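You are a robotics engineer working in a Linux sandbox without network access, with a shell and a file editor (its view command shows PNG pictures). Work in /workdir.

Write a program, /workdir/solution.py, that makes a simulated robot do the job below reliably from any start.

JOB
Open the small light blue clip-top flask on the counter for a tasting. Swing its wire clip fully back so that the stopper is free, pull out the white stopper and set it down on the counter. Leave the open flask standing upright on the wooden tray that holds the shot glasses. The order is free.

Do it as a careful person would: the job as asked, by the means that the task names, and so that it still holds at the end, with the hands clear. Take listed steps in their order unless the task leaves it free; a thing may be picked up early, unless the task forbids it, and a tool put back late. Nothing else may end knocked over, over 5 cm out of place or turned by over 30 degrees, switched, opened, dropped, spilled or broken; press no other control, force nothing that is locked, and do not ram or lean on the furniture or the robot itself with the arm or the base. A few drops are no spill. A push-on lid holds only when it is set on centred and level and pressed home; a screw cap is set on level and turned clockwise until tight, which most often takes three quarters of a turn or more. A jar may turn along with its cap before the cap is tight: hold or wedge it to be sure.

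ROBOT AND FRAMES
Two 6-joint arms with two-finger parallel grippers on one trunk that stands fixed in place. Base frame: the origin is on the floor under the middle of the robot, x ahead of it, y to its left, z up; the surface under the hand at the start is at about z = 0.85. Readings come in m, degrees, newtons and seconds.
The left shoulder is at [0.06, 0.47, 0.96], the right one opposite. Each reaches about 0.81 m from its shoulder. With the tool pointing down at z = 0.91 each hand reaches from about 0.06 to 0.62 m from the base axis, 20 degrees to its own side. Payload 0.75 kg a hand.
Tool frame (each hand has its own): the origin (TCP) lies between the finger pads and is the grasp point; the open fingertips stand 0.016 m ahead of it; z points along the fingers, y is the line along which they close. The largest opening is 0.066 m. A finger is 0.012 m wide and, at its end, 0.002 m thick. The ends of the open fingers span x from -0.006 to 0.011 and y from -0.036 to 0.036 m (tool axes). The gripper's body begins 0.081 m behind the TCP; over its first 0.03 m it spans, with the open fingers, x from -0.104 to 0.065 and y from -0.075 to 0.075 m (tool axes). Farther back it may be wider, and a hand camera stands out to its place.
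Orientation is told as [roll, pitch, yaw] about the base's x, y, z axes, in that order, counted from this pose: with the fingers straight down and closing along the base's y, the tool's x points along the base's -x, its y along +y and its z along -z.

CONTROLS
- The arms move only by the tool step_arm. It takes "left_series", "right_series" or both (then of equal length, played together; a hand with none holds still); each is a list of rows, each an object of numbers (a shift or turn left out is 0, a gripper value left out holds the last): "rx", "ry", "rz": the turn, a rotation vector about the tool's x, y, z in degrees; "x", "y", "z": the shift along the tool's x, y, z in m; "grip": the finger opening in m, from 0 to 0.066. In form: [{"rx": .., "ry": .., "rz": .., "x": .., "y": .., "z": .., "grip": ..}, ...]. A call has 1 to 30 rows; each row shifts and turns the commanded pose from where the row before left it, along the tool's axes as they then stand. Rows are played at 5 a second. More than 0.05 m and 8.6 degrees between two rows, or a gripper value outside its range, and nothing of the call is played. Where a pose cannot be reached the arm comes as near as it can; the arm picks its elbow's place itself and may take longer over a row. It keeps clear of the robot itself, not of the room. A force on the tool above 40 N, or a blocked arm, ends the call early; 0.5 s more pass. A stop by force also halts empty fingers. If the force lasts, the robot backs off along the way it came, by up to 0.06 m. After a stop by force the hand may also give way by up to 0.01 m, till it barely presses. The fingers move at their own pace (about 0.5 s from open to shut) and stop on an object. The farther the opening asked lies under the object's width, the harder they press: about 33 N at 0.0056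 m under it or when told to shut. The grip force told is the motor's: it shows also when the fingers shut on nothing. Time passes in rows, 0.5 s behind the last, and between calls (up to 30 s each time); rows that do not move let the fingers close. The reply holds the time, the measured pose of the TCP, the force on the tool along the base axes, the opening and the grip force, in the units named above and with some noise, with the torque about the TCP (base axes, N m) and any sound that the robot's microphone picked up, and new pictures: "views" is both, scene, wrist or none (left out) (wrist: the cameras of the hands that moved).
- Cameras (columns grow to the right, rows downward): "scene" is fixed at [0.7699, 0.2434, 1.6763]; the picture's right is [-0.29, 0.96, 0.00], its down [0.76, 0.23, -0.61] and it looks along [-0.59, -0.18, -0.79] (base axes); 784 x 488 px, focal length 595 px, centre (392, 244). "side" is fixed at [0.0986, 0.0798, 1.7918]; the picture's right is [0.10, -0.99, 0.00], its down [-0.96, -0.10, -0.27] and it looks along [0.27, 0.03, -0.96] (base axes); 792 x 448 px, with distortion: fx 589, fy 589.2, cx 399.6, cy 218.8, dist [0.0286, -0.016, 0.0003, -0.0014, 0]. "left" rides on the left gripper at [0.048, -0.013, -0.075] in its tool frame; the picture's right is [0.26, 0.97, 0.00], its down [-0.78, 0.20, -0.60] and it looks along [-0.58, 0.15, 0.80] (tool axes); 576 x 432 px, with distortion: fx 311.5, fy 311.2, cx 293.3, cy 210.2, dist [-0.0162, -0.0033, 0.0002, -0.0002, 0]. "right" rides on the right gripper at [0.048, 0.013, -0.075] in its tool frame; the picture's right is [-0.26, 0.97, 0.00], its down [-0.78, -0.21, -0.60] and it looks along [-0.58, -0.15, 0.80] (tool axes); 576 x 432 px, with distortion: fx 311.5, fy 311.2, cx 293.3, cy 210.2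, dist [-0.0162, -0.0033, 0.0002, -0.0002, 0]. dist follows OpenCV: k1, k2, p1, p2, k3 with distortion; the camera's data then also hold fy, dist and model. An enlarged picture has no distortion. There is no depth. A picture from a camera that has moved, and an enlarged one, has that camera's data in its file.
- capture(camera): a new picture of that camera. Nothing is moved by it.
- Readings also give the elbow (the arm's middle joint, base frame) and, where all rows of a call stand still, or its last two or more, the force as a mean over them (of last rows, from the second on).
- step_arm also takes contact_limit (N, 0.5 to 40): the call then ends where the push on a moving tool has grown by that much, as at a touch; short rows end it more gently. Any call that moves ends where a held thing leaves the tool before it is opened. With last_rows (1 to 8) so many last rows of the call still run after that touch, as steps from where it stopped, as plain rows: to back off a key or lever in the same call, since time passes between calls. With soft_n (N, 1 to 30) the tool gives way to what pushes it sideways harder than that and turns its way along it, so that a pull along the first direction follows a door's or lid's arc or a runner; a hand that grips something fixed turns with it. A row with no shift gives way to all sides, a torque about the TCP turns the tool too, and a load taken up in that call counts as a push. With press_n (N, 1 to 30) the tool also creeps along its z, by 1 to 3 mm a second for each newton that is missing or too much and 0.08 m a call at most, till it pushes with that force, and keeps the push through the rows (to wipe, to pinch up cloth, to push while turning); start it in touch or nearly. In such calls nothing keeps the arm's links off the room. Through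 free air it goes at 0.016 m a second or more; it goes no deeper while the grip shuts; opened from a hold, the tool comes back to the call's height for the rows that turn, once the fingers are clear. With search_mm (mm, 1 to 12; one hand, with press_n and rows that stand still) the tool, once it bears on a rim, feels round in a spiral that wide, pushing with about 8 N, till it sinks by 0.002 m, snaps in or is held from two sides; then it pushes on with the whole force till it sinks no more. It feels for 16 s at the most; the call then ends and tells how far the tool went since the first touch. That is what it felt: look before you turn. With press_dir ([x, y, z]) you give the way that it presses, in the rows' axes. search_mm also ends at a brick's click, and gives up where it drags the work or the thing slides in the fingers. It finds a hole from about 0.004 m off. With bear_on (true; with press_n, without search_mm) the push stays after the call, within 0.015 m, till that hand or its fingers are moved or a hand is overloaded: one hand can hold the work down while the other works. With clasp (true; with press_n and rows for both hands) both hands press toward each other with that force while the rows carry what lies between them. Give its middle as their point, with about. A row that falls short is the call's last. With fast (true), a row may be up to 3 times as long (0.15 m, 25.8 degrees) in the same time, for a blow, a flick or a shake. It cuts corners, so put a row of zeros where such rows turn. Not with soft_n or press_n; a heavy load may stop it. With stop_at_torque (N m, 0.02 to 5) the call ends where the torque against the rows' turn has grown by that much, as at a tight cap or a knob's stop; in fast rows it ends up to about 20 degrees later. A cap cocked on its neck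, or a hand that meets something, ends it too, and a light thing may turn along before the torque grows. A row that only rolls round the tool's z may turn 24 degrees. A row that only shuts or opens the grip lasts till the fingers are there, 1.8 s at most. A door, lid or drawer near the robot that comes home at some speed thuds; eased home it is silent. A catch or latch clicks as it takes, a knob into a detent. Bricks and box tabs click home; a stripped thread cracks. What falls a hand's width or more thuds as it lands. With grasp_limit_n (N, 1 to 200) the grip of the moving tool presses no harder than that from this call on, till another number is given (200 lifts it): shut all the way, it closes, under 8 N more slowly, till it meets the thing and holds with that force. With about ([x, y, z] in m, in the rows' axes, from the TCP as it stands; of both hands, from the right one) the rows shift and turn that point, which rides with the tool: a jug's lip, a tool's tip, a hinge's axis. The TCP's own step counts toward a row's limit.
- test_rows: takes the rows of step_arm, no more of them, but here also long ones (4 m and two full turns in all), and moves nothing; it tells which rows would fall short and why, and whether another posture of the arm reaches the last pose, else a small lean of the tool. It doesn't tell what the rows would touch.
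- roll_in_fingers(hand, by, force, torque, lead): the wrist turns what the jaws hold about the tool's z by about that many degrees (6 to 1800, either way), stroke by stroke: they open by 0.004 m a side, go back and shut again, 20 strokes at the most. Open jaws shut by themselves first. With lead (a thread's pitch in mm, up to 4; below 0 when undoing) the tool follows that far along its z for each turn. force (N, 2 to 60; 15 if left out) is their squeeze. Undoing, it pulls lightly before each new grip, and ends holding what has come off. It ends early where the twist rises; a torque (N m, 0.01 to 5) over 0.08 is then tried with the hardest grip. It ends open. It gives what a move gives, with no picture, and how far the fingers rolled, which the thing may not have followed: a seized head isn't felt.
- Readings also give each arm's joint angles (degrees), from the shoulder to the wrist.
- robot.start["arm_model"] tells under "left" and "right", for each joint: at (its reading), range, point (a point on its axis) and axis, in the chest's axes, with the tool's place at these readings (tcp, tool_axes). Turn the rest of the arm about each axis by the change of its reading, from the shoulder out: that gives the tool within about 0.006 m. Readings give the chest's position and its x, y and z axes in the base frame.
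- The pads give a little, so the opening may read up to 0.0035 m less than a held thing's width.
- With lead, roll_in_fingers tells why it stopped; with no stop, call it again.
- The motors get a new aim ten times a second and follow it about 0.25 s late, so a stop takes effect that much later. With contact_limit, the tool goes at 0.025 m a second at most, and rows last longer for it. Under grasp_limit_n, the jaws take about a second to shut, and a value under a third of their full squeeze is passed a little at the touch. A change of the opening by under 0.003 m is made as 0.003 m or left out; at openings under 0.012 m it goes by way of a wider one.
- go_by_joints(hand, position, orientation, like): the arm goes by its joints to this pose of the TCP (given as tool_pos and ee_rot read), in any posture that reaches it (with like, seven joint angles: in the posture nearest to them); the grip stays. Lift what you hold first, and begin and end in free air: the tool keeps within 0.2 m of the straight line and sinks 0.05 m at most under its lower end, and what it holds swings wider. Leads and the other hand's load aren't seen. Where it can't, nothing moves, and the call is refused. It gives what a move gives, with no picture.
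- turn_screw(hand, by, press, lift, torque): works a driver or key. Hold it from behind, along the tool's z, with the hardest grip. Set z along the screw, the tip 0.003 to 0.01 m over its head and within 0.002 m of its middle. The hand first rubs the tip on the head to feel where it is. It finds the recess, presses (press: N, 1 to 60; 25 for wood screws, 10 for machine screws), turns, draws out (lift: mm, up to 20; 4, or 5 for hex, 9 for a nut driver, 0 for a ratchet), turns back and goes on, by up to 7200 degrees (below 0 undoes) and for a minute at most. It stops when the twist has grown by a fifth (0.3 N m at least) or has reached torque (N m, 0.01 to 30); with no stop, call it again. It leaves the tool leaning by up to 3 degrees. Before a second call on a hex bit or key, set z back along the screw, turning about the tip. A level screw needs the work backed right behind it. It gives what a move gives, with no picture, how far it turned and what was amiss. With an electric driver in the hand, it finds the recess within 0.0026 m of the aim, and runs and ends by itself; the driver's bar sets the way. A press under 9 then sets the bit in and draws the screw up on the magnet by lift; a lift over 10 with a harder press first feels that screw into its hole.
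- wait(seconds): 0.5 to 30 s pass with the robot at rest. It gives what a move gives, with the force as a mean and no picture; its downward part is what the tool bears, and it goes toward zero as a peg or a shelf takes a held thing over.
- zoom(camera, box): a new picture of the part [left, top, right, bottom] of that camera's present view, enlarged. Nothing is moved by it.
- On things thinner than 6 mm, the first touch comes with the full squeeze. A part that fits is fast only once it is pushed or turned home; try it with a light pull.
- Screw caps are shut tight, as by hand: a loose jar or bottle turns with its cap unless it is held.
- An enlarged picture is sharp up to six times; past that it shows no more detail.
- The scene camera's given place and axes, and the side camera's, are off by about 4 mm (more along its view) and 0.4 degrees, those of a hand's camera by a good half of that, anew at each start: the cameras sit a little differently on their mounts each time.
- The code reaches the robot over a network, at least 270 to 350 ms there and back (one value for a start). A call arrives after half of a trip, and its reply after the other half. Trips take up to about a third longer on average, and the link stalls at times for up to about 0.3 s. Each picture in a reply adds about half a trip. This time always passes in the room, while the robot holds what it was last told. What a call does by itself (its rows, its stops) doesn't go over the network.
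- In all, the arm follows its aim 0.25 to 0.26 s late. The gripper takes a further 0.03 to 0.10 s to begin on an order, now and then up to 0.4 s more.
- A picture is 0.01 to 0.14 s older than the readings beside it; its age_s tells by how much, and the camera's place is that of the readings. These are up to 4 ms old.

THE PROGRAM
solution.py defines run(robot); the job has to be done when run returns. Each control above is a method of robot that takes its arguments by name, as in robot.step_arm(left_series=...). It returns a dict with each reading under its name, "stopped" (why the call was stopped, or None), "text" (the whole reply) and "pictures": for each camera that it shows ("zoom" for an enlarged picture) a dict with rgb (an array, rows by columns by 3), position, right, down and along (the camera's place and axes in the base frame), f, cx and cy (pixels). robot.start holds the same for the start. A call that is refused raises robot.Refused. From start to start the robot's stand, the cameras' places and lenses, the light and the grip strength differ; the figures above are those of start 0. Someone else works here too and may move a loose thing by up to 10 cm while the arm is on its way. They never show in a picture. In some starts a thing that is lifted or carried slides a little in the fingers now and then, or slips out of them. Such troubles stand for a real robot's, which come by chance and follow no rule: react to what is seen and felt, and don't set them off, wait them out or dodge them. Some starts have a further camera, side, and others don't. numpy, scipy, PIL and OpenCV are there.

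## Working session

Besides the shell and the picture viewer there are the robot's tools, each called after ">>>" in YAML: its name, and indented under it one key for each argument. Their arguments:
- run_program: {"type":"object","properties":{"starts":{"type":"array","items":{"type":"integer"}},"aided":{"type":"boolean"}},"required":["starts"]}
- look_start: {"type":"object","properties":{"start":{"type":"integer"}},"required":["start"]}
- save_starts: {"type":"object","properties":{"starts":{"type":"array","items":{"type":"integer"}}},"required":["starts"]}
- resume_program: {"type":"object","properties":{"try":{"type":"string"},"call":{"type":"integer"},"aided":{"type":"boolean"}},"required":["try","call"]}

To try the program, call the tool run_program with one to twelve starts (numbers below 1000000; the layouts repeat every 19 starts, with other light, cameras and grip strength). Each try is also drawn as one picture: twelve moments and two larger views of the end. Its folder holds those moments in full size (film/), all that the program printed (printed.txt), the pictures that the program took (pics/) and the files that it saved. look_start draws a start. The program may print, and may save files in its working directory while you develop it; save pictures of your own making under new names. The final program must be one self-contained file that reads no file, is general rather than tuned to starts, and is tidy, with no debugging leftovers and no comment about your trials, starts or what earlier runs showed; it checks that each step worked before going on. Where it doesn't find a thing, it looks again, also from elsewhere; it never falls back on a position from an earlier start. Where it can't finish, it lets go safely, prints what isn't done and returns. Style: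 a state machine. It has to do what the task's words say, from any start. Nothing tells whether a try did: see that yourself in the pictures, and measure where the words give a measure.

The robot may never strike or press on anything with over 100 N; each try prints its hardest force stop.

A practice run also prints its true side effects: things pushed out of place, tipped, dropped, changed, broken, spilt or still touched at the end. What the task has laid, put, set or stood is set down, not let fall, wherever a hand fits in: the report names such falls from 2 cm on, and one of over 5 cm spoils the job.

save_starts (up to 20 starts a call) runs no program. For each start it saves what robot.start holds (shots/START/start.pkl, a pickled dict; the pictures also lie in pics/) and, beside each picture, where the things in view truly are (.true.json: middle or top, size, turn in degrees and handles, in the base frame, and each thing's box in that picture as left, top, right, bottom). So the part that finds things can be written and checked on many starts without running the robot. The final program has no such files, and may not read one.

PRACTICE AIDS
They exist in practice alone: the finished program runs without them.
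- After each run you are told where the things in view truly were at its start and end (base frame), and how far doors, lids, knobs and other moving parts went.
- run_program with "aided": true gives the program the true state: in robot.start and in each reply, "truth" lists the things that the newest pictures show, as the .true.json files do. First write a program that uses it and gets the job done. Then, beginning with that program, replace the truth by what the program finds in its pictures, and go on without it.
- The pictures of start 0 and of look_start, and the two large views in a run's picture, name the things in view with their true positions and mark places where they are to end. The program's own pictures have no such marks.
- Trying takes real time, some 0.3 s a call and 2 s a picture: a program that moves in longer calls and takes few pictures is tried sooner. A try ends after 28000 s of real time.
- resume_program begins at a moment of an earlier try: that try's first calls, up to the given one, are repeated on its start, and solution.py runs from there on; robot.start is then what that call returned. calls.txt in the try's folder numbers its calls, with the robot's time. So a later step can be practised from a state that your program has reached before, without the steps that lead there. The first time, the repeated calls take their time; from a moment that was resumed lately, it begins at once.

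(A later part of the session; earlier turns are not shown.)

View /workdir/tmp/all_scene0.png

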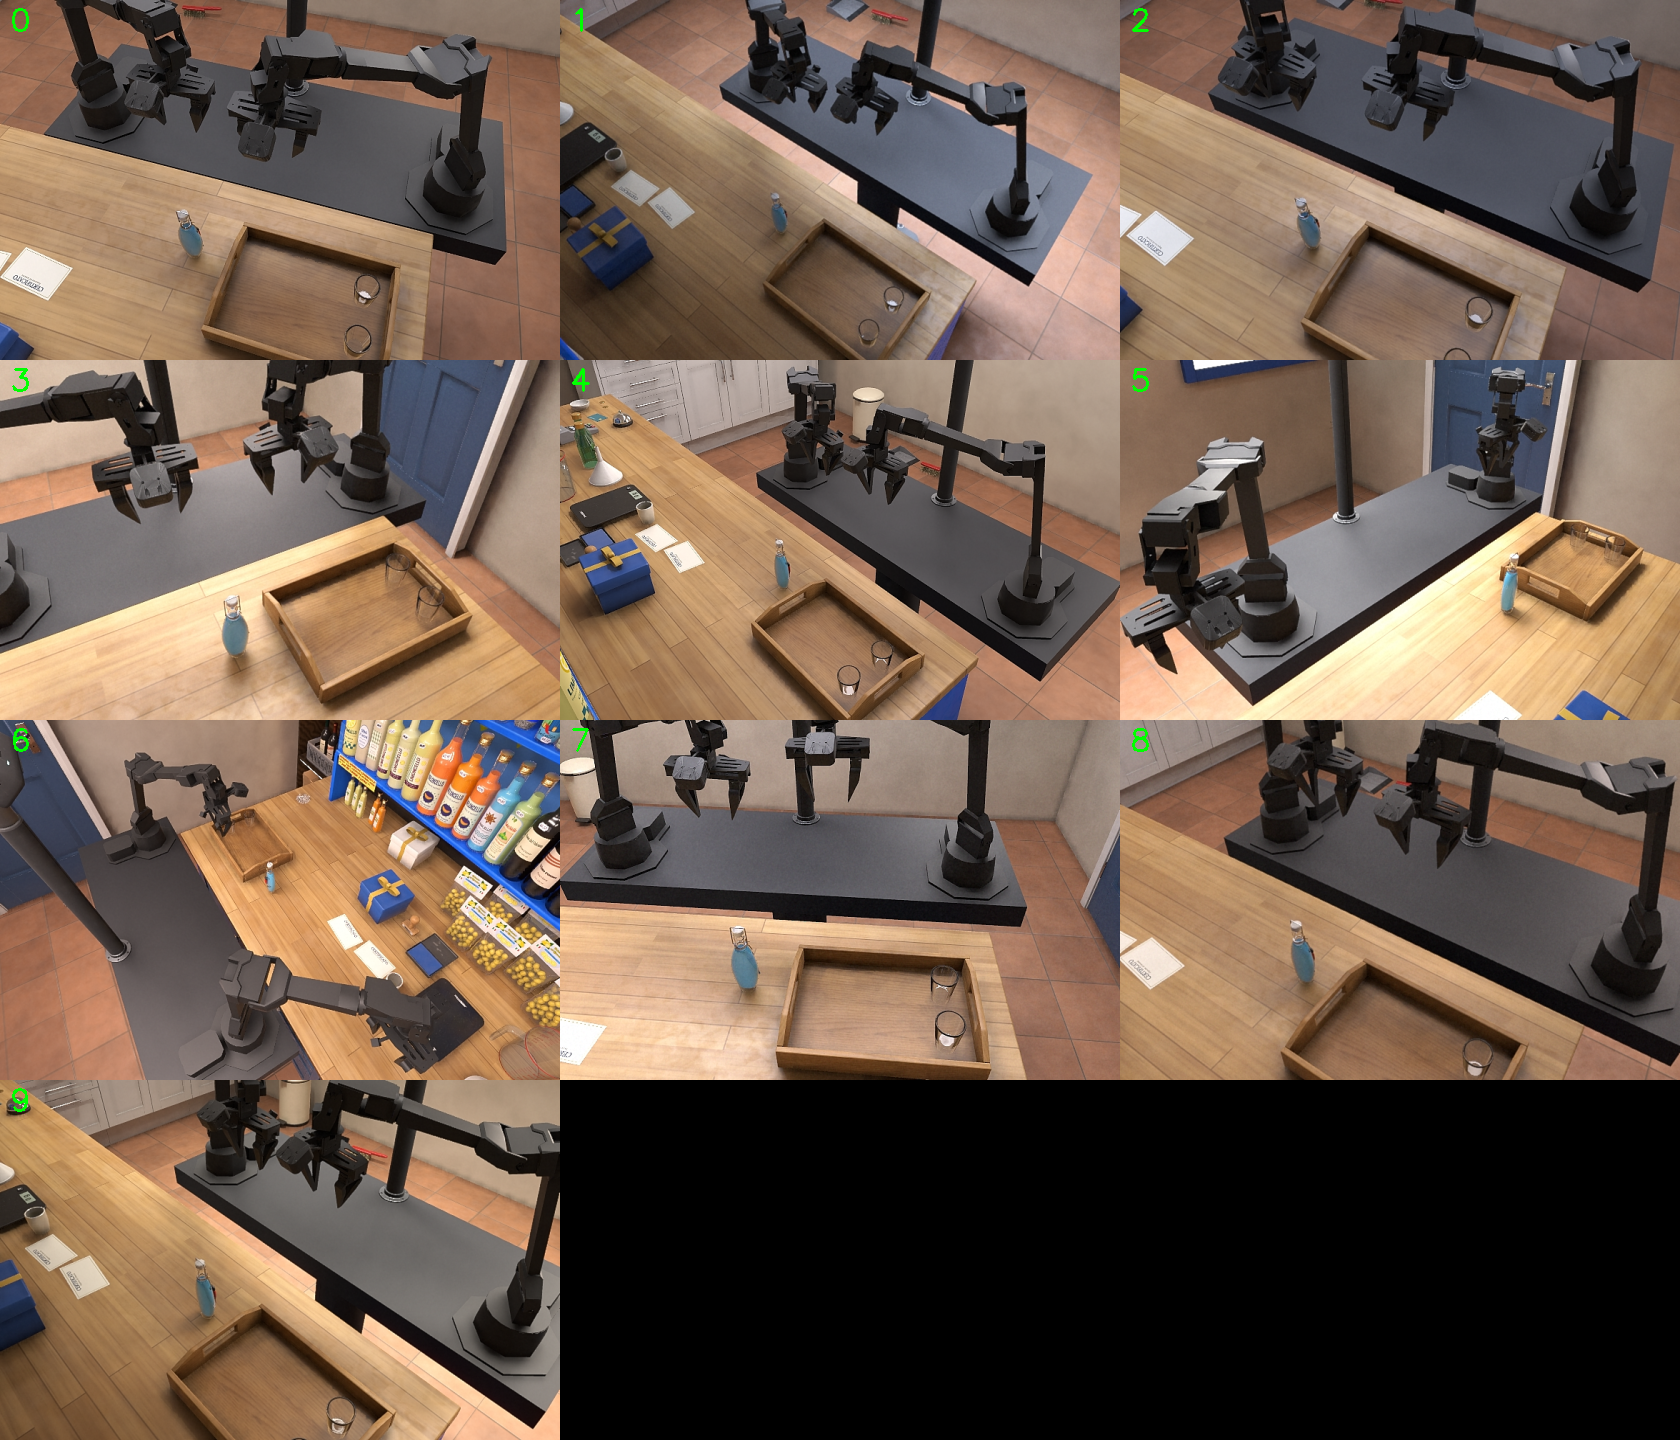

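View /workdir/tmp/all_scene1.png

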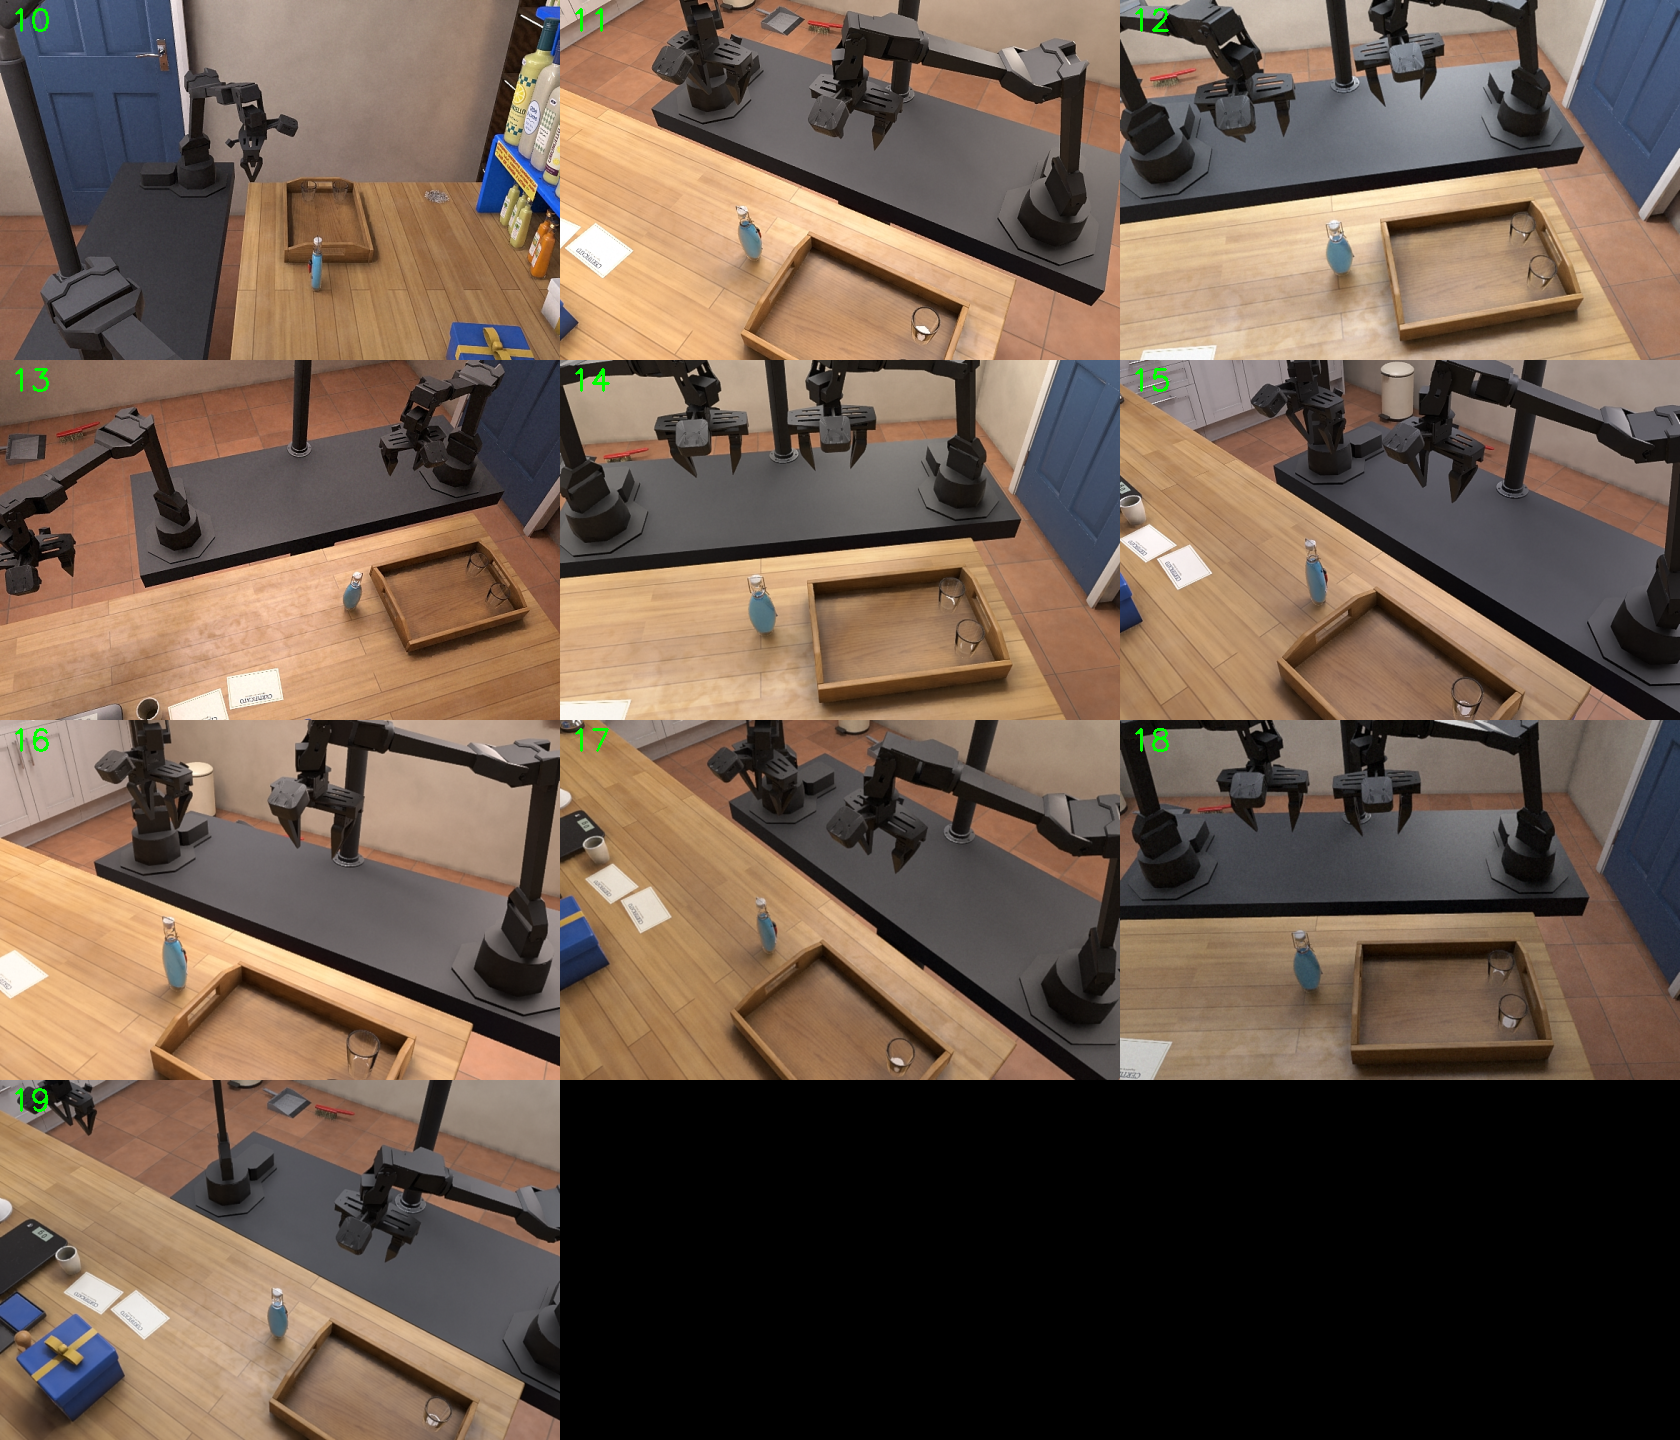

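```bash
cd /workdir; python3 -c "
import json,pickle,glob
for s in range(20):
    th={}
    for c in ['scene','right','left','side']:
        for t in json.load(open(f'shots/{s}/pics/000_{c}.true.json'))['things']:
            th[(t['name'],tuple(t['centre']))]=t
    d=pickle.load(open(f'shots/{s}/start.pkl','rb'))
    print('==',s,d['left_tool_pos'],d['right_tool_pos'],d['chest position'],d['arm_model']['left']['point'][1], d['pictures']['scene']['position'], d['pictures']['scene']['f'], d['pictures']['side']['position'],d['pictures']['left']['f'])
    for k,t in sorted(th.items()):
        print('   ',t['name'],t['centre'],t.get('size',''),t.get('yaw',''),t.get('axis',''),t.get('pivot',''),t.get('shut_open',''),t.get('handles','') if t['name']=='wire clip' else '', t.get('foot_top_z',''))
"
```

```text
== 0 [0.2771, 0.0872, 1.1079] [0.2655, -0.1172, 1.1072] [-0.0, 0.0002, 0.9599] [0.06, 0.47, 0.0] [0.7699 0.2434 1.6763] 595.0 [0.0986 0.0798 1.7918] 311.5
    blue clip top flask [0.386, -0.06, 0.92] [0.05, 0.034, 0.14] -90.0     [0.85, 0.99]
    bottle stopper [0.39, -0.06, 0.991] [0.02, 0.02, 0.015] -90.0     [0.984, 0.999]
    certificate card [0.53, -0.36, 0.85]       
    shot glass [0.39, 0.31, 0.889] [0.05, 0.049, 0.06] -90.0     [0.859, 0.919]
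    shot glass [0.49, 0.31, 0.889] [0.05, 0.049, 0.06] -90.0     [0.859, 0.919]
    wire clip [0.39, -0.06, 0.988]   [0.0, -1.0, 0.0] [0.39, -0.06, 0.964] [0.0, 85.0] [[0.39, -0.06, 1.002]] 
    wooden tray [0.43, 0.2, 0.881] [0.34, 0.24, 0.062] -90.0     [0.85, 0.912]
== 1 [0.2692, 0.1096, 1.139] [0.2794, -0.0792, 1.107] [0.0, 0.0001, 0.9599] [0.06, 0.47, 0.0] [0.9551 0.579  1.9614] 670.4 [0.3718 0.0807 1.8276] 311.5
    blue clip top flask [0.486, -0.01, 0.92] [0.05, 0.034, 0.14] -90.0     [0.85, 0.99]
    bottle stopper [0.49, -0.01, 0.991] [0.02, 0.02, 0.015] -90.0     [0.984, 0.999]
    shot glass [0.49, 0.36, 0.889] [0.05, 0.049, 0.06] -90.0     [0.859, 0.919]
    wire clip [0.49, -0.01, 0.988]   [0.0, -1.0, 0.0] [0.49, -0.01, 0.964] [0.0, 85.0] [[0.49, -0.01, 1.002]] 
    wooden tray [0.53, 0.25, 0.881] [0.34, 0.24, 0.062] -90.0     [0.85, 0.912]
== 2 [0.2787, 0.082, 1.1074] [0.3134, -0.1649, 1.1072] [-0.0001, 0.0001, 0.96] [0.06, 0.47, 0.0] [0.7778 0.3185 1.6741] 613.1 [0.2755 0.3731 2.1379] 311.5
    blue clip top flask [0.436, -0.06, 0.92] [0.05, 0.034, 0.14] -90.0     [0.85, 0.99]
    bottle stopper [0.44, -0.06, 0.991] [0.02, 0.02, 0.015] -90.0     [0.984, 0.999]
    certificate card [0.58, -0.36, 0.85]       
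    shot glass [0.44, 0.31, 0.889] [0.05, 0.049, 0.06] -90.0     [0.859, 0.919]
    shot glass [0.54, 0.31, 0.889] [0.05, 0.049, 0.06] -90.0     [0.859, 0.919]
    wire clip [0.44, -0.06, 0.988]   [0.0, -1.0, 0.0] [0.44, -0.06, 0.964] [0.0, 85.0] [[0.44, -0.06, 1.002]] 
    wooden tray [0.48, 0.2, 0.881] [0.34, 0.24, 0.062] -90.0     [0.85, 0.912]
== 3 [0.2723, 0.1002, 1.107] [0.2599, -0.1301, 1.1077] [-0.0, 0.0002, 0.96] [0.06, 0.47, 0.0] [ 0.8255 -0.1957  1.5366] 582.8 [0.2058 0.1287 1.8126] 311.5
    blue clip top flask [0.386, -0.06, 0.92] [0.05, 0.034, 0.14] -90.0     [0.85, 0.99]
    bottle stopper [0.39, -0.06, 0.991] [0.02, 0.02, 0.015] -90.0     [0.984, 0.999]
    certificate card [0.53, -0.36, 0.85]       
    shot glass [0.39, 0.31, 0.889] [0.05, 0.049, 0.06] -90.0     [0.859, 0.919]
    shot glass [0.49, 0.31, 0.889] [0.05, 0.049, 0.06] -90.0     [0.859, 0.919]
    wire clip [0.39, -0.06, 0.988]   [0.0, -1.0, 0.0] [0.39, -0.06, 0.964] [0.0, 85.0] [[0.39, -0.06, 1.002]] 
    wooden tray [0.43, 0.2, 0.881] [0.34, 0.24, 0.062] -90.0     [0.85, 0.912]
== 4 [0.264, 0.1214, 1.1075] [0.2755, -0.0895, 1.1075] [-0.0001, 0.0001, 0.96] [0.06, 0.47, 0.0] [1.0403 0.8156 1.7326] 670.4 [0.2068 0.1507 1.7998] 311.5
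    blue clip top flask [0.486, -0.01, 0.92] [0.05, 0.034, 0.14] -90.0     [0.85, 0.99]
    bottle stopper [0.49, -0.01, 0.991] [0.02, 0.02, 0.015] -90.0     [0.984, 0.999]
    shot glass [0.49, 0.36, 0.889] [0.05, 0.049, 0.06] -90.0     [0.859, 0.919]
    wire clip [0.49, -0.01, 0.988]   [0.0, -1.0, 0.0] [0.49, -0.01, 0.964] [0.0, 85.0] [[0.49, -0.01, 1.002]] 
    wooden tray [0.53, 0.25, 0.881] [0.34, 0.24, 0.062] -90.0     [0.85, 0.912]
== 5 [0.2654, 0.1172, 1.1076] [0.3187, -0.7288, 1.0944] [-0.0001, 0.0001, 0.96] [0.06, 0.47, 0.0] [ 0.8735 -0.9067  1.5769] 670.4 [-0.1223 -0.1977  2.3414] 311.5
    blue clip top flask [0.436, -0.06, 0.92] [0.05, 0.034, 0.14] -90.0     [0.85, 0.99]
    bottle stopper [0.44, -0.06, 0.991] [0.02, 0.02, 0.015] -90.0     [0.984, 0.999]
    ceramic tasting cup [0.58, -0.6, 0.879] [0.05, 0.049, 0.058] -90.0     [0.85, 0.908]
    certificate card [0.6, -0.5, 0.85]       
    funnel [0.58, -0.96, 0.912] [0.115, 0.115, 0.125] -60.0     [0.85, 0.975]
    kitchen scale [0.64, -0.75, 0.859] [0.17, 0.22, 0.018] -90.0     [0.85, 0.868]
    kitchen scale tare button [0.554, -0.805, 0.869]   [0.0, 0.0, -1.0]  [0.0, 0.002]  
    shot glass [0.44, 0.31, 0.889] [0.05, 0.049, 0.06] -90.0     [0.859, 0.919]
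    shot glass [0.54, 0.31, 0.889] [0.05, 0.049, 0.06] -90.0     [0.859, 0.919]
    wire clip [0.44, -0.06, 0.988]   [0.0, -1.0, 0.0] [0.44, -0.06, 0.964] [0.0, 85.0] [[0.44, -0.06, 1.002]] 
    wooden tray [0.48, 0.2, 0.881] [0.34, 0.24, 0.062] -90.0     [0.85, 0.912]
== 6 [0.2763, 0.0895, 1.1073] [0.3173, -0.7303, 1.0948] [0.0, 0.0001, 0.9599] [0.06, 0.47, 0.0] [ 0.024  -0.7591  1.854 ] 445.8 [-0.1876 -0.1428  2.3384] 311.5
    blue clip top flask [0.386, -0.06, 0.92] [0.05, 0.034, 0.14] -90.0     [0.85, 0.99]
    bottle stopper [0.39, -0.06, 0.991] [0.02, 0.02, 0.015] -90.0     [0.984, 0.999]
    ceramic tasting cup [0.53, -0.6, 0.879] [0.05, 0.049, 0.058] -90.0     [0.85, 0.908]
    certificate card [0.55, -0.5, 0.85]       
    funnel [0.53, -0.96, 0.912] [0.115, 0.115, 0.125] -60.0     [0.85, 0.975]
    kitchen scale [0.59, -0.75, 0.859] [0.17, 0.22, 0.018] -90.0     [0.85, 0.868]
    kitchen scale tare button [0.504, -0.805, 0.869]   [0.0, 0.0, -1.0]  [0.0, 0.002]  
    screw cap [0.53, -1.1, 1.01] [0.032, 0.032, 0.017] -90.0     [1.001, 1.018]
    second top base unit drawer [0.429, -0.955, 0.735]   [-1.0, 0.0, 0.0]  [0.0, 0.475]  
    shot glass [0.39, 0.31, 0.889] [0.05, 0.049, 0.06] -90.0     [0.859, 0.919]
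    shot glass [0.49, 0.31, 0.889] [0.05, 0.049, 0.06] -90.0     [0.859, 0.919]
    wire clip [0.39, -0.06, 0.988]   [0.0, -1.0, 0.0] [0.39, -0.06, 0.964] [0.0, 85.0] [[0.39, -0.06, 1.002]] 
    wooden tray [0.43, 0.2, 0.881] [0.34, 0.24, 0.062] -90.0     [0.85, 0.912]
== 7 [0.2587, 0.1317, 1.1447] [0.2756, -0.0912, 1.1075] [-0.0, -0.0, 0.9599] [0.06, 0.47, 0.0] [1.0415 0.221  1.5167] 611.4 [0.5019 0.0419 1.8177] 311.5
    blue clip top flask [0.486, -0.01, 0.92] [0.05, 0.034, 0.14] -90.0     [0.85, 0.99]
    bottle stopper [0.49, -0.01, 0.991] [0.02, 0.02, 0.015] -90.0     [0.984, 0.999]
    shot glass [0.49, 0.36, 0.889] [0.05, 0.049, 0.06] -90.0     [0.859, 0.919]
    wire clip [0.49, -0.01, 0.988]   [0.0, -1.0, 0.0] [0.49, -0.01, 0.964] [0.0, 85.0] [[0.49, -0.01, 1.002]] 
    wooden tray [0.53, 0.25, 0.881] [0.34, 0.24, 0.062] -90.0     [0.85, 0.912]
== 8 [0.2704, 0.1052, 1.1081] [0.2665, -0.1154, 1.137] [-0.0001, 0.0001, 0.9601] [0.06, 0.47, 0.0] [0.8482 0.4248 1.5811] 662.9 [0.0907 0.1115 1.7707] 311.5
    blue clip top flask [0.436, -0.06, 0.92] [0.05, 0.034, 0.14] -90.0     [0.85, 0.99]
    bottle stopper [0.44, -0.06, 0.991] [0.02, 0.02, 0.015] -90.0     [0.984, 0.999]
    shot glass [0.44, 0.31, 0.889] [0.05, 0.049, 0.06] -90.0     [0.859, 0.919]
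    shot glass [0.54, 0.31, 0.889] [0.05, 0.049, 0.06] -90.0     [0.859, 0.919]
    wire clip [0.44, -0.06, 0.988]   [0.0, -1.0, 0.0] [0.44, -0.06, 0.964] [0.0, 85.0] [[0.44, -0.06, 1.002]] 
    wooden tray [0.48, 0.2, 0.881] [0.34, 0.24, 0.062] -90.0     [0.85, 0.912]
== 9 [0.2673, 0.1148, 1.1071] [0.2737, -0.0963, 1.1076] [-0.0001, 0.0002, 0.96] [0.06, 0.47, 0.0] [0.8299 0.5609 1.5801] 618.7 [0.4141 0.0367 1.821 ] 311.5
    blue clip top flask [0.486, -0.01, 0.92] [0.05, 0.034, 0.14] -90.0     [0.85, 0.99]
    bottle stopper [0.49, -0.01, 0.991] [0.02, 0.02, 0.015] -90.0     [0.984, 0.999]
    shot glass [0.49, 0.36, 0.889] [0.05, 0.049, 0.06] -90.0     [0.859, 0.919]
    wire clip [0.49, -0.01, 0.988]   [0.0, -1.0, 0.0] [0.49, -0.01, 0.964] [0.0, 85.0] [[0.49, -0.01, 1.002]] 
    wooden tray [0.53, 0.25, 0.881] [0.34, 0.24, 0.062] -90.0     [0.85, 0.912]
== 10 [0.2784, 0.0836, 1.1078] [0.3186, -0.7293, 1.0939] [-0.0001, 0.0, 0.96] [0.06, 0.47, 0.0] [ 0.347  -0.9756  1.7115] 670.4 [ 0.0036 -0.1043  2.016 ] 311.5
    blue clip top flask [0.436, -0.06, 0.92] [0.05, 0.034, 0.14] -90.0     [0.85, 0.99]
    bottle stopper [0.44, -0.06, 0.991] [0.02, 0.02, 0.015] -90.0     [0.984, 0.999]
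    ceramic tasting cup [0.58, -0.6, 0.879] [0.05, 0.049, 0.058] -90.0     [0.85, 0.908]
    certificate card [0.6, -0.5, 0.85]       
    funnel [0.58, -0.96, 0.912] [0.115, 0.115, 0.125] -60.0     [0.85, 0.975]
    kitchen scale [0.64, -0.75, 0.859] [0.17, 0.22, 0.018] -90.0     [0.85, 0.868]
    kitchen scale tare button [0.554, -0.805, 0.869]   [0.0, 0.0, -1.0]  [0.0, 0.002]  
    shot glass [0.44, 0.31, 0.889] [0.05, 0.049, 0.06] -90.0     [0.859, 0.919]
    shot glass [0.54, 0.31, 0.889] [0.05, 0.049, 0.06] -90.0     [0.859, 0.919]
    wire clip [0.44, -0.06, 0.988]   [0.0, -1.0, 0.0] [0.44, -0.06, 0.964] [0.0, 85.0] [[0.44, -0.06, 1.002]] 
    wooden tray [0.48, 0.2, 0.881] [0.34, 0.24, 0.062] -90.0     [0.85, 0.912]
== 11 [0.2768, 0.0884, 1.1076] [0.3102, -0.172, 1.1286] [-0.0001, -0.0, 0.96] [0.06, 0.47, 0.0] [0.808  0.3394 1.6472] 620.1 [ 0.3132 -0.0742  1.8068] 311.5
    blue clip top flask [0.436, -0.06, 0.92] [0.05, 0.034, 0.14] -90.0     [0.85, 0.99]
    bottle stopper [0.44, -0.06, 0.991] [0.02, 0.02, 0.015] -90.0     [0.984, 0.999]
    certificate card [0.58, -0.36, 0.85]       
    shot glass [0.44, 0.31, 0.889] [0.05, 0.049, 0.06] -90.0     [0.859, 0.919]
    shot glass [0.54, 0.31, 0.889] [0.05, 0.049, 0.06] -90.0     [0.859, 0.919]
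    wire clip [0.44, -0.06, 0.988]   [0.0, -1.0, 0.0] [0.44, -0.06, 0.964] [0.0, 85.0] [[0.44, -0.06, 1.002]] 
    wooden tray [0.48, 0.2, 0.881] [0.34, 0.24, 0.062] -90.0     [0.85, 0.912]
== 12 [0.2767, 0.0886, 1.1354] [0.3135, -0.1654, 1.1081] [0.0001, -0.0002, 0.9599] [0.06, 0.47, 0.0] [ 0.9046 -0.0246  1.5955] 591.1 [0.1202 0.1333 1.7796] 311.5
    blue clip top flask [0.436, -0.06, 0.92] [0.05, 0.034, 0.14] -90.0     [0.85, 0.99]
    bottle stopper [0.44, -0.06, 0.991] [0.02, 0.02, 0.015] -90.0     [0.984, 0.999]
    certificate card [0.58, -0.36, 0.85]       
    shot glass [0.44, 0.31, 0.889] [0.05, 0.049, 0.06] -90.0     [0.859, 0.919]
    shot glass [0.54, 0.31, 0.889] [0.05, 0.049, 0.06] -90.0     [0.859, 0.919]
    wire clip [0.44, -0.06, 0.988]   [0.0, -1.0, 0.0] [0.44, -0.06, 0.964] [0.0, 85.0] [[0.44, -0.06, 1.002]] 
    wooden tray [0.48, 0.2, 0.881] [0.34, 0.24, 0.062] -90.0     [0.85, 0.912]
== 13 [0.2659, 0.1171, 1.1376] [0.3186, -0.729, 1.0966] [-0.0, 0.0001, 0.9601] [0.06, 0.47, 0.0] [ 0.9464 -0.4026  1.8851] 604.2 [5.254e-01 8.000e-04 2.061e+00] 311.5
    blue clip top flask [0.436, -0.06, 0.92] [0.05, 0.034, 0.14] -90.0     [0.85, 0.99]
    bottle stopper [0.44, -0.06, 0.991] [0.02, 0.02, 0.015] -90.0     [0.984, 0.999]
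    ceramic tasting cup [0.58, -0.6, 0.879] [0.05, 0.049, 0.058] -90.0     [0.85, 0.908]
    certificate card [0.6, -0.5, 0.85]       
    funnel [0.58, -0.96, 0.912] [0.115, 0.115, 0.125] -60.0     [0.85, 0.975]
    kitchen scale [0.64, -0.75, 0.859] [0.17, 0.22, 0.018] -90.0     [0.85, 0.868]
    kitchen scale tare button [0.554, -0.805, 0.869]   [0.0, 0.0, -1.0]  [0.0, 0.002]  
    shot glass [0.44, 0.31, 0.889] [0.05, 0.049, 0.06] -90.0     [0.859, 0.919]
    shot glass [0.54, 0.31, 0.889] [0.05, 0.049, 0.06] -90.0     [0.859, 0.919]
    wire clip [0.44, -0.06, 0.988]   [0.0, -1.0, 0.0] [0.44, -0.06, 0.964] [0.0, 85.0] [[0.44, -0.06, 1.002]] 
    wooden tray [0.48, 0.2, 0.881] [0.34, 0.24, 0.062] -90.0     [0.85, 0.912]
== 14 [0.2763, 0.0877, 1.1082] [0.2636, -0.1213, 1.1082] [0.0, -0.0002, 0.9599] [0.06, 0.47, 0.0] [0.9523 0.0213 1.5459] 592.5 [0.3521 0.2357 1.8139] 311.5
    blue clip top flask [0.436, -0.06, 0.92] [0.05, 0.034, 0.14] -90.0     [0.85, 0.99]
    bottle stopper [0.44, -0.06, 0.991] [0.02, 0.02, 0.015] -90.0     [0.984, 0.999]
    shot glass [0.44, 0.31, 0.889] [0.05, 0.049, 0.06] -90.0     [0.859, 0.919]
    shot glass [0.54, 0.31, 0.889] [0.05, 0.049, 0.06] -90.0     [0.859, 0.919]
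    wire clip [0.44, -0.06, 0.988]   [0.0, -1.0, 0.0] [0.44, -0.06, 0.964] [0.0, 85.0] [[0.44, -0.06, 1.002]] 
    wooden tray [0.48, 0.2, 0.881] [0.34, 0.24, 0.062] -90.0     [0.85, 0.912]
== 15 [0.2726, 0.1009, 1.1069] [0.311, -0.1708, 1.1077] [-0.0, -0.0, 0.9598] [0.06, 0.47, 0.0] [0.8099 0.5123 1.5375] 639.2 [0.5284 0.0552 1.8125] 311.5
    blue clip top flask [0.436, -0.06, 0.92] [0.05, 0.034, 0.14] -90.0     [0.85, 0.99]
    bottle stopper [0.44, -0.06, 0.991] [0.02, 0.02, 0.015] -90.0     [0.984, 0.999]
    certificate card [0.58, -0.36, 0.85]       
    shot glass [0.44, 0.31, 0.889] [0.05, 0.049, 0.06] -90.0     [0.859, 0.919]
    shot glass [0.54, 0.31, 0.889] [0.05, 0.049, 0.06] -90.0     [0.859, 0.919]
    wire clip [0.44, -0.06, 0.988]   [0.0, -1.0, 0.0] [0.44, -0.06, 0.964] [0.0, 85.0] [[0.44, -0.06, 1.002]] 
    wooden tray [0.48, 0.2, 0.881] [0.34, 0.24, 0.062] -90.0     [0.85, 0.912]
== 16 [0.2629, 0.1235, 1.1077] [0.3056, -0.1792, 1.1077] [0.0001, 0.0001, 0.9602] [0.06, 0.47, 0.0] [0.9164 0.4534 1.473 ] 670.4 [0.5716 0.0076 1.801 ] 311.5
    blue clip top flask [0.436, -0.06, 0.92] [0.05, 0.034, 0.14] -90.0     [0.85, 0.99]
    bottle stopper [0.44, -0.06, 0.991] [0.02, 0.02, 0.015] -90.0     [0.984, 0.999]
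    certificate card [0.58, -0.36, 0.85]       
    shot glass [0.44, 0.31, 0.889] [0.05, 0.049, 0.06] -90.0     [0.859, 0.919]
    shot glass [0.54, 0.31, 0.889] [0.05, 0.049, 0.06] -90.0     [0.859, 0.919]
    wire clip [0.44, -0.06, 0.988]   [0.0, -1.0, 0.0] [0.44, -0.06, 0.964] [0.0, 85.0] [[0.44, -0.06, 1.002]] 
    wooden tray [0.48, 0.2, 0.881] [0.34, 0.24, 0.062] -90.0     [0.85, 0.912]
== 17 [0.2725, 0.0999, 1.1078] [0.3069, -0.1763, 1.1083] [0.0, -0.0001, 0.9601] [0.06, 0.47, 0.0] [0.7398 0.4699 1.6255] 607.7 [0.2763 0.0458 1.8227] 311.5
    blue clip top flask [0.436, -0.06, 0.92] [0.05, 0.034, 0.14] -90.0     [0.85, 0.99]
    bottle stopper [0.44, -0.06, 0.991] [0.02, 0.02, 0.015] -90.0     [0.984, 0.999]
    certificate card [0.58, -0.36, 0.85]       
    shot glass [0.44, 0.31, 0.889] [0.05, 0.049, 0.06] -90.0     [0.859, 0.919]
    shot glass [0.54, 0.31, 0.889] [0.05, 0.049, 0.06] -90.0     [0.859, 0.919]
    wire clip [0.44, -0.06, 0.988]   [0.0, -1.0, 0.0] [0.44, -0.06, 0.964] [0.0, 85.0] [[0.44, -0.06, 1.002]] 
    wooden tray [0.48, 0.2, 0.881] [0.34, 0.24, 0.062] -90.0     [0.85, 0.912]
== 18 [0.2795, 0.0799, 1.1073] [0.2658, -0.1161, 1.1074] [-0.0001, 0.0001, 0.96] [0.06, 0.47, 0.0] [0.9627 0.0937 1.5463] 594.1 [0.3916 0.2764 1.8096] 311.5
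    blue clip top flask [0.436, -0.06, 0.92] [0.05, 0.034, 0.14] -90.0     [0.85, 0.99]
    bottle stopper [0.44, -0.06, 0.991] [0.02, 0.02, 0.015] -90.0     [0.984, 0.999]
    shot glass [0.44, 0.31, 0.889] [0.05, 0.049, 0.06] -90.0     [0.859, 0.919]
    shot glass [0.54, 0.31, 0.889] [0.05, 0.049, 0.06] -90.0     [0.859, 0.919]
    wire clip [0.44, -0.06, 0.988]   [0.0, -1.0, 0.0] [0.44, -0.06, 0.964] [0.0, 85.0] [[0.44, -0.06, 1.002]] 
    wooden tray [0.48, 0.2, 0.881] [0.34, 0.24, 0.062] -90.0     [0.85, 0.912]
== 19 [0.2798, 0.0774, 1.1079] [0.3174, -0.7301, 1.0937] [-0.0, 0.0001, 0.96] [0.06, 0.47, 0.0] [0.896  0.3009 1.7664] 670.4 [ 0.3734 -0.0873  2.0852] 311.5
    blue clip top flask [0.386, -0.06, 0.92] [0.05, 0.034, 0.14] -90.0     [0.85, 0.99]
    bottle stopper [0.39, -0.06, 0.991] [0.02, 0.02, 0.015] -90.0     [0.984, 0.999]
    ceramic tasting cup [0.53, -0.6, 0.879] [0.05, 0.049, 0.058] -90.0     [0.85, 0.908]
    certificate card [0.55, -0.5, 0.85]       
    funnel [0.53, -0.96, 0.912] [0.115, 0.115, 0.125] -60.0     [0.85, 0.975]
    kitchen scale [0.59, -0.75, 0.859] [0.17, 0.22, 0.018] -90.0     [0.85, 0.868]
    kitchen scale tare button [0.504, -0.805, 0.869]   [0.0, 0.0, -1.0]  [0.0, 0.002]  
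    screw cap [0.53, -1.1, 1.01] [0.032, 0.032, 0.017] -90.0     [1.001, 1.018]
    shot glass [0.39, 0.31, 0.889] [0.05, 0.049, 0.06] -90.0     [0.859, 0.919]
    shot glass [0.49, 0.31, 0.889] [0.05, 0.049, 0.06] -90.0     [0.859, 0.919]
    wire clip [0.39, -0.06, 0.988]   [0.0, -1.0, 0.0] [0.39, -0.06, 0.964] [0.0, 85.0] [[0.39, -0.06, 1.002]] 
    wooden tray [0.43, 0.2, 0.881] [0.34, 0.24, 0.062] -90.0     [0.85, 0.912]
```

```bash
cd /workdir; cat > solution.py <<'EOF'
import numpy as np, cv2
def proj(p, X):
    d=np.array(X)-p['position']
    return np.array([p['cx']+p['f']*d@p['right']/(d@p['along']), p['cy']+p['f']*d@p['down']/(d@p['along'])]), d@p['along']
def run(robot):
    print([m for m in dir(robot) if not m.startswith('_')])
    print(robot.start.get('truth'))
    for cam in ['scene','right','side']:
        p=robot.start['pictures'][cam]
        for X,half in (((0.39,-0.06,0.93),0.09),((0.39,-0.06,0.98),0.04)):
            uv,z=proj(p,X)
            h=half*p['f']/z
            r=robot.zoom(camera=cam,box=[int(uv[0]-h),int(uv[1]-h),int(uv[0]+h),int(uv[1]+h)])
            print(cam,h,{k:v for k,v in r.items() if k not in('pictures','truth')})
            for c,q in r['pictures'].items(): print(c,{a:(b if a!='rgb' else b.shape) for a,b in q.items()})
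EOF
```

```text
(no output)
```

>>> run_program:
  starts: [3]
  aided: true

```text
start 3: the program ran to its end; ended at 3 s after 6 calls; force stops 0; side effects: none; picture: runs/002_start3/film.png
truly, at the start (base frame, m): wire clip middle [0.39, -0.06, 0.988], turned to 0.0 degrees (shut 0.0, open 85.0); blue clip top flask middle [0.386, -0.06, 0.92], turned -90.0 degrees; wooden tray middle [0.43, 0.2, 0.881], turned -90.0 degrees; bottle stopper middle [0.39, -0.06, 0.991], turned -90.0 degrees; shot glass middle [0.39, 0.31, 0.889], turned -90.0 degrees; shot glass middle [0.49, 0.31, 0.889], turned -90.0 degrees; certificate card middle [0.53, -0.36, 0.85], its own corners [[0.499, -0.293, 0.85], [0.485, -0.419, 0.85], [0.561, -0.427, 0.85], [0.574, -0.301, 0.85]], 100% lying open
truly, at the end (base frame, m): wire clip middle [0.39, -0.06, 0.988], turned to 0.0 degrees (shut 0.0, open 85.0); blue clip top flask middle [0.386, -0.06, 0.92], turned -90.0 degrees; wooden tray middle [0.43, 0.2, 0.881], turned -90.0 degrees; bottle stopper middle [0.39, -0.06, 0.991], turned -90.0 degrees; shot glass middle [0.39, 0.31, 0.889], turned -90.0 degrees; shot glass middle [0.49, 0.31, 0.889], turned -90.0 degrees; certificate card middle [0.53, -0.36, 0.85], its own corners [[0.499, -0.293, 0.85], [0.485, -0.419, 0.85], [0.561, -0.427, 0.85], [0.574, -0.301, 0.85]], 100% lying open
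truly, parts that move: wire clip turns from 0 (shut) to 85 (open) degrees: 0 at the start, 0 to 0 on the way, 0 at the end
pen': 1.0}]
scene 70.82124191688037 {'stopped': None, 'text': '3.46 times; it has an f, cx and cy of its own', '3.46 times; it has an f, cx and cy of its own': ''}
zoom {'position': array([ 0.8255, -0.1957,  1.5366]), 'right': array([0.4576, 0.8891, 0.    ]), 'down': array([ 0.5985, -0.3081, -0.7395]), 'along': array([-0.6575,  0.3384, -0.6732]), 'f': 2017.2, 'cx': 608.3, 'cy': -152.3, 'age_s': 0.044, 'rgb': (488, 784, 3)}
scene 32.97474663712254 {'stopped': None, 'text': '7.51 times; it has an f, cx and cy of its own', '7.51 times; it has an f, cx and cy of its own': ''}
zoom {'position': array([ 0.8255, -0.1957,  1.5366]), 'right': array([0.4576, 0.8891, 0.    ]), 'down': array([ 0.5985, -0.3081, -0.7395]), 'along': array([-0.6575,  0.3384, -0.6732]), 'f': 4375.8, 'cx': 880.0, 'cy': -427.9, 'age_s': 0.042, 'rgb': (488, 784, 3)}
right 95.01007171150779 {'stopped': None, 'text': '2.27 times; it has an f, cx and cy of its own', '2.27 times; it has an f, cx and cy of its own': ''}
zoom {'position': array([ 0.2131, -0.1163,  1.1824]), 'right': array([ 0.2551,  0.9669, -0.0126]), 'down': array([ 0.7791, -0.1979,  0.5947]), 'along': array([ 0.5726, -0.1615, -0.8038]), 'f': 705.6, 'cx': 41.4, 'cy': 275.6, 'age_s': 0.021, 'rgb': (435, 576, 3)}
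right 48.88498680850795 {'stopped': None, 'text': '4.46 times; it has an f, cx and cy of its own', '4.46 times; it has an f, cx and cy of its own': ''}
zoom {'position': array([ 0.2131, -0.1163,  1.1824]), 'right': array([ 0.2551,  0.9669, -0.0126]), 'down': array([ 0.7791, -0.1979,  0.5947]), 'along': array([ 0.5726, -0.1615, -0.8038]), 'f': 1388.4, 'cx': -268.3, 'cy': 184.9, 'age_s': 0.052, 'rgb': (435, 576, 3)}
side 60.10175481541394 {'stopped': None, 'text': '3.73 times; it has an f, cx and cy of its own', '3.73 times; it has an f, cx and cy of its own': ''}
zoom {'position': array([0.2058, 0.1287, 1.8126]), 'right': array([-0.5233, -0.8521,  0.    ]), 'down': array([-0.8407,  0.5162, -0.1637]), 'along': array([ 0.1395, -0.0857, -0.9865]), 'f': 2273.0, 'cx': 237.8, 'cy': 494.7, 'age_s': 0.018, 'rgb': (447, 792, 3)}
side 28.23821426704266 {'stopped': None, 'text': '7.85 times; it has an f, cx and cy of its own', '7.85 times; it has an f, cx and cy of its own': ''}
zoom {'position': array([0.2058, 0.1287, 1.8126]), 'right': array([-0.5233, -0.8521,  0.    ]), 'down': array([-0.8407,  0.5162, -0.1637]), 'along': array([ 0.1395, -0.0857, -0.9865]), 'f': 4786.1, 'cx': 43.3, 'cy': 869.5, 'age_s': 0.049, 'rgb': (447, 792, 3)}
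```

```bash
cd /workdir; ls -R runs/; cat runs/002_start3/calls.txt; head -c 600 runs/002_start3/printed.txt; cat > mont.py <<'EOF'
import sys, cv2, numpy as np, os
def mont(files,out,cols=3,w=600,label=True):
    ims=[]
    for f in files:
        im=cv2.imread(f) if isinstance(f,str) else f
        h=int(round(w*0.75))
        s=min(w/im.shape[1],h/im.shape[0])
        im=cv2.resize(im,None,fx=s,fy=s,interpolation=cv2.INTER_AREA if s<1 else cv2.INTER_CUBIC)
        c=np.zeros((h,w,3),np.uint8); c[:im.shape[0],:im.shape[1]]=im[:h,:w]
        if label and isinstance(f,str):
            t=os.path.basename(f) if label is True else f.replace('runs/','').replace('/pics','')
            cv2.putText(c,t,(5,18),0,0.55,(0,0,0),3); cv2.putText(c,t,(5,18),0,0.55,(0,255,0),1)
        ims.append(c)
    while len(ims)%cols: ims.append(np.zeros_like(ims[0]))
    cv2.imwrite(out,np.vstack([np.hstack(ims[i:i+cols]) for i in range(0,len(ims),cols)]))
if __name__=='__main__':
    mont(sys.argv[4:],sys.argv[1],int(sys.argv[2]),int(sys.argv[3]),'full')
EOF
python3 mont.py tmp/m.png 2 800 runs/002_start3/pics/*zoom*.png
```

```text
runs/:
002_start3

runs/002_start3:
calls.txt
film
film.png
pics
printed.txt
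solution.py

runs/002_start3/film:
00_0s.png
01_0s.png
02_0s.png
03_0s.png
04_0s.png
05_0s.png
06_3s.png
07_3s.png
08_3s.png
09_3s.png
10_3s.png
11_3s.png

runs/002_start3/pics:
000_left.json
000_left.png
000_right.json
000_right.png
000_scene.json
000_scene.png
000_side.json
000_side.png
001_zoom.json
001_zoom.png
002_zoom.json
002_zoom.png
003_zoom.json
003_zoom.png
004_zoom.json
004_zoom.png
005_zoom.json
005_zoom.png
006_zoom.json
006_zoom.png
1 0.2 s zoom
2 0.7 s zoom
3 1.2 s zoom
4 1.7 s zoom
5 2.2 s zoom
6 2.7 s zoom
['Refused', 'start']
[{'name': 'wire clip', 'centre': [0.39, -0.06, 0.988], 'handles': [[0.39, -0.06, 1.002]], 'moves': 'turns', 'axis': [0.0, -1.0, 0.0], 'pivot': [0.39, -0.06, 0.964], 'now': 0.0, 'shut_open': [0.0, 85.0]}, {'name': 'blue clip top flask', 'centre': [0.386, -0.06, 0.92], 'size': [0.05, 0.034, 0.14], 'yaw': -90.0, 'tilt': 0, 'foot_top_z': [0.85, 0.99]}, {'name': 'wooden tray', 'centre': [0.43, 0.2, 0.881], 'size': [0.34, 0.24, 0.062], 'yaw': -90.0, 'tilt': 0, 'foot_top_z': [0.85, 0.912], 'handles': [[0.43, 0.364, 0.906], [0.43, 0.035, 0.906]]}, {'name': 'bottle stopper', 'centr
```

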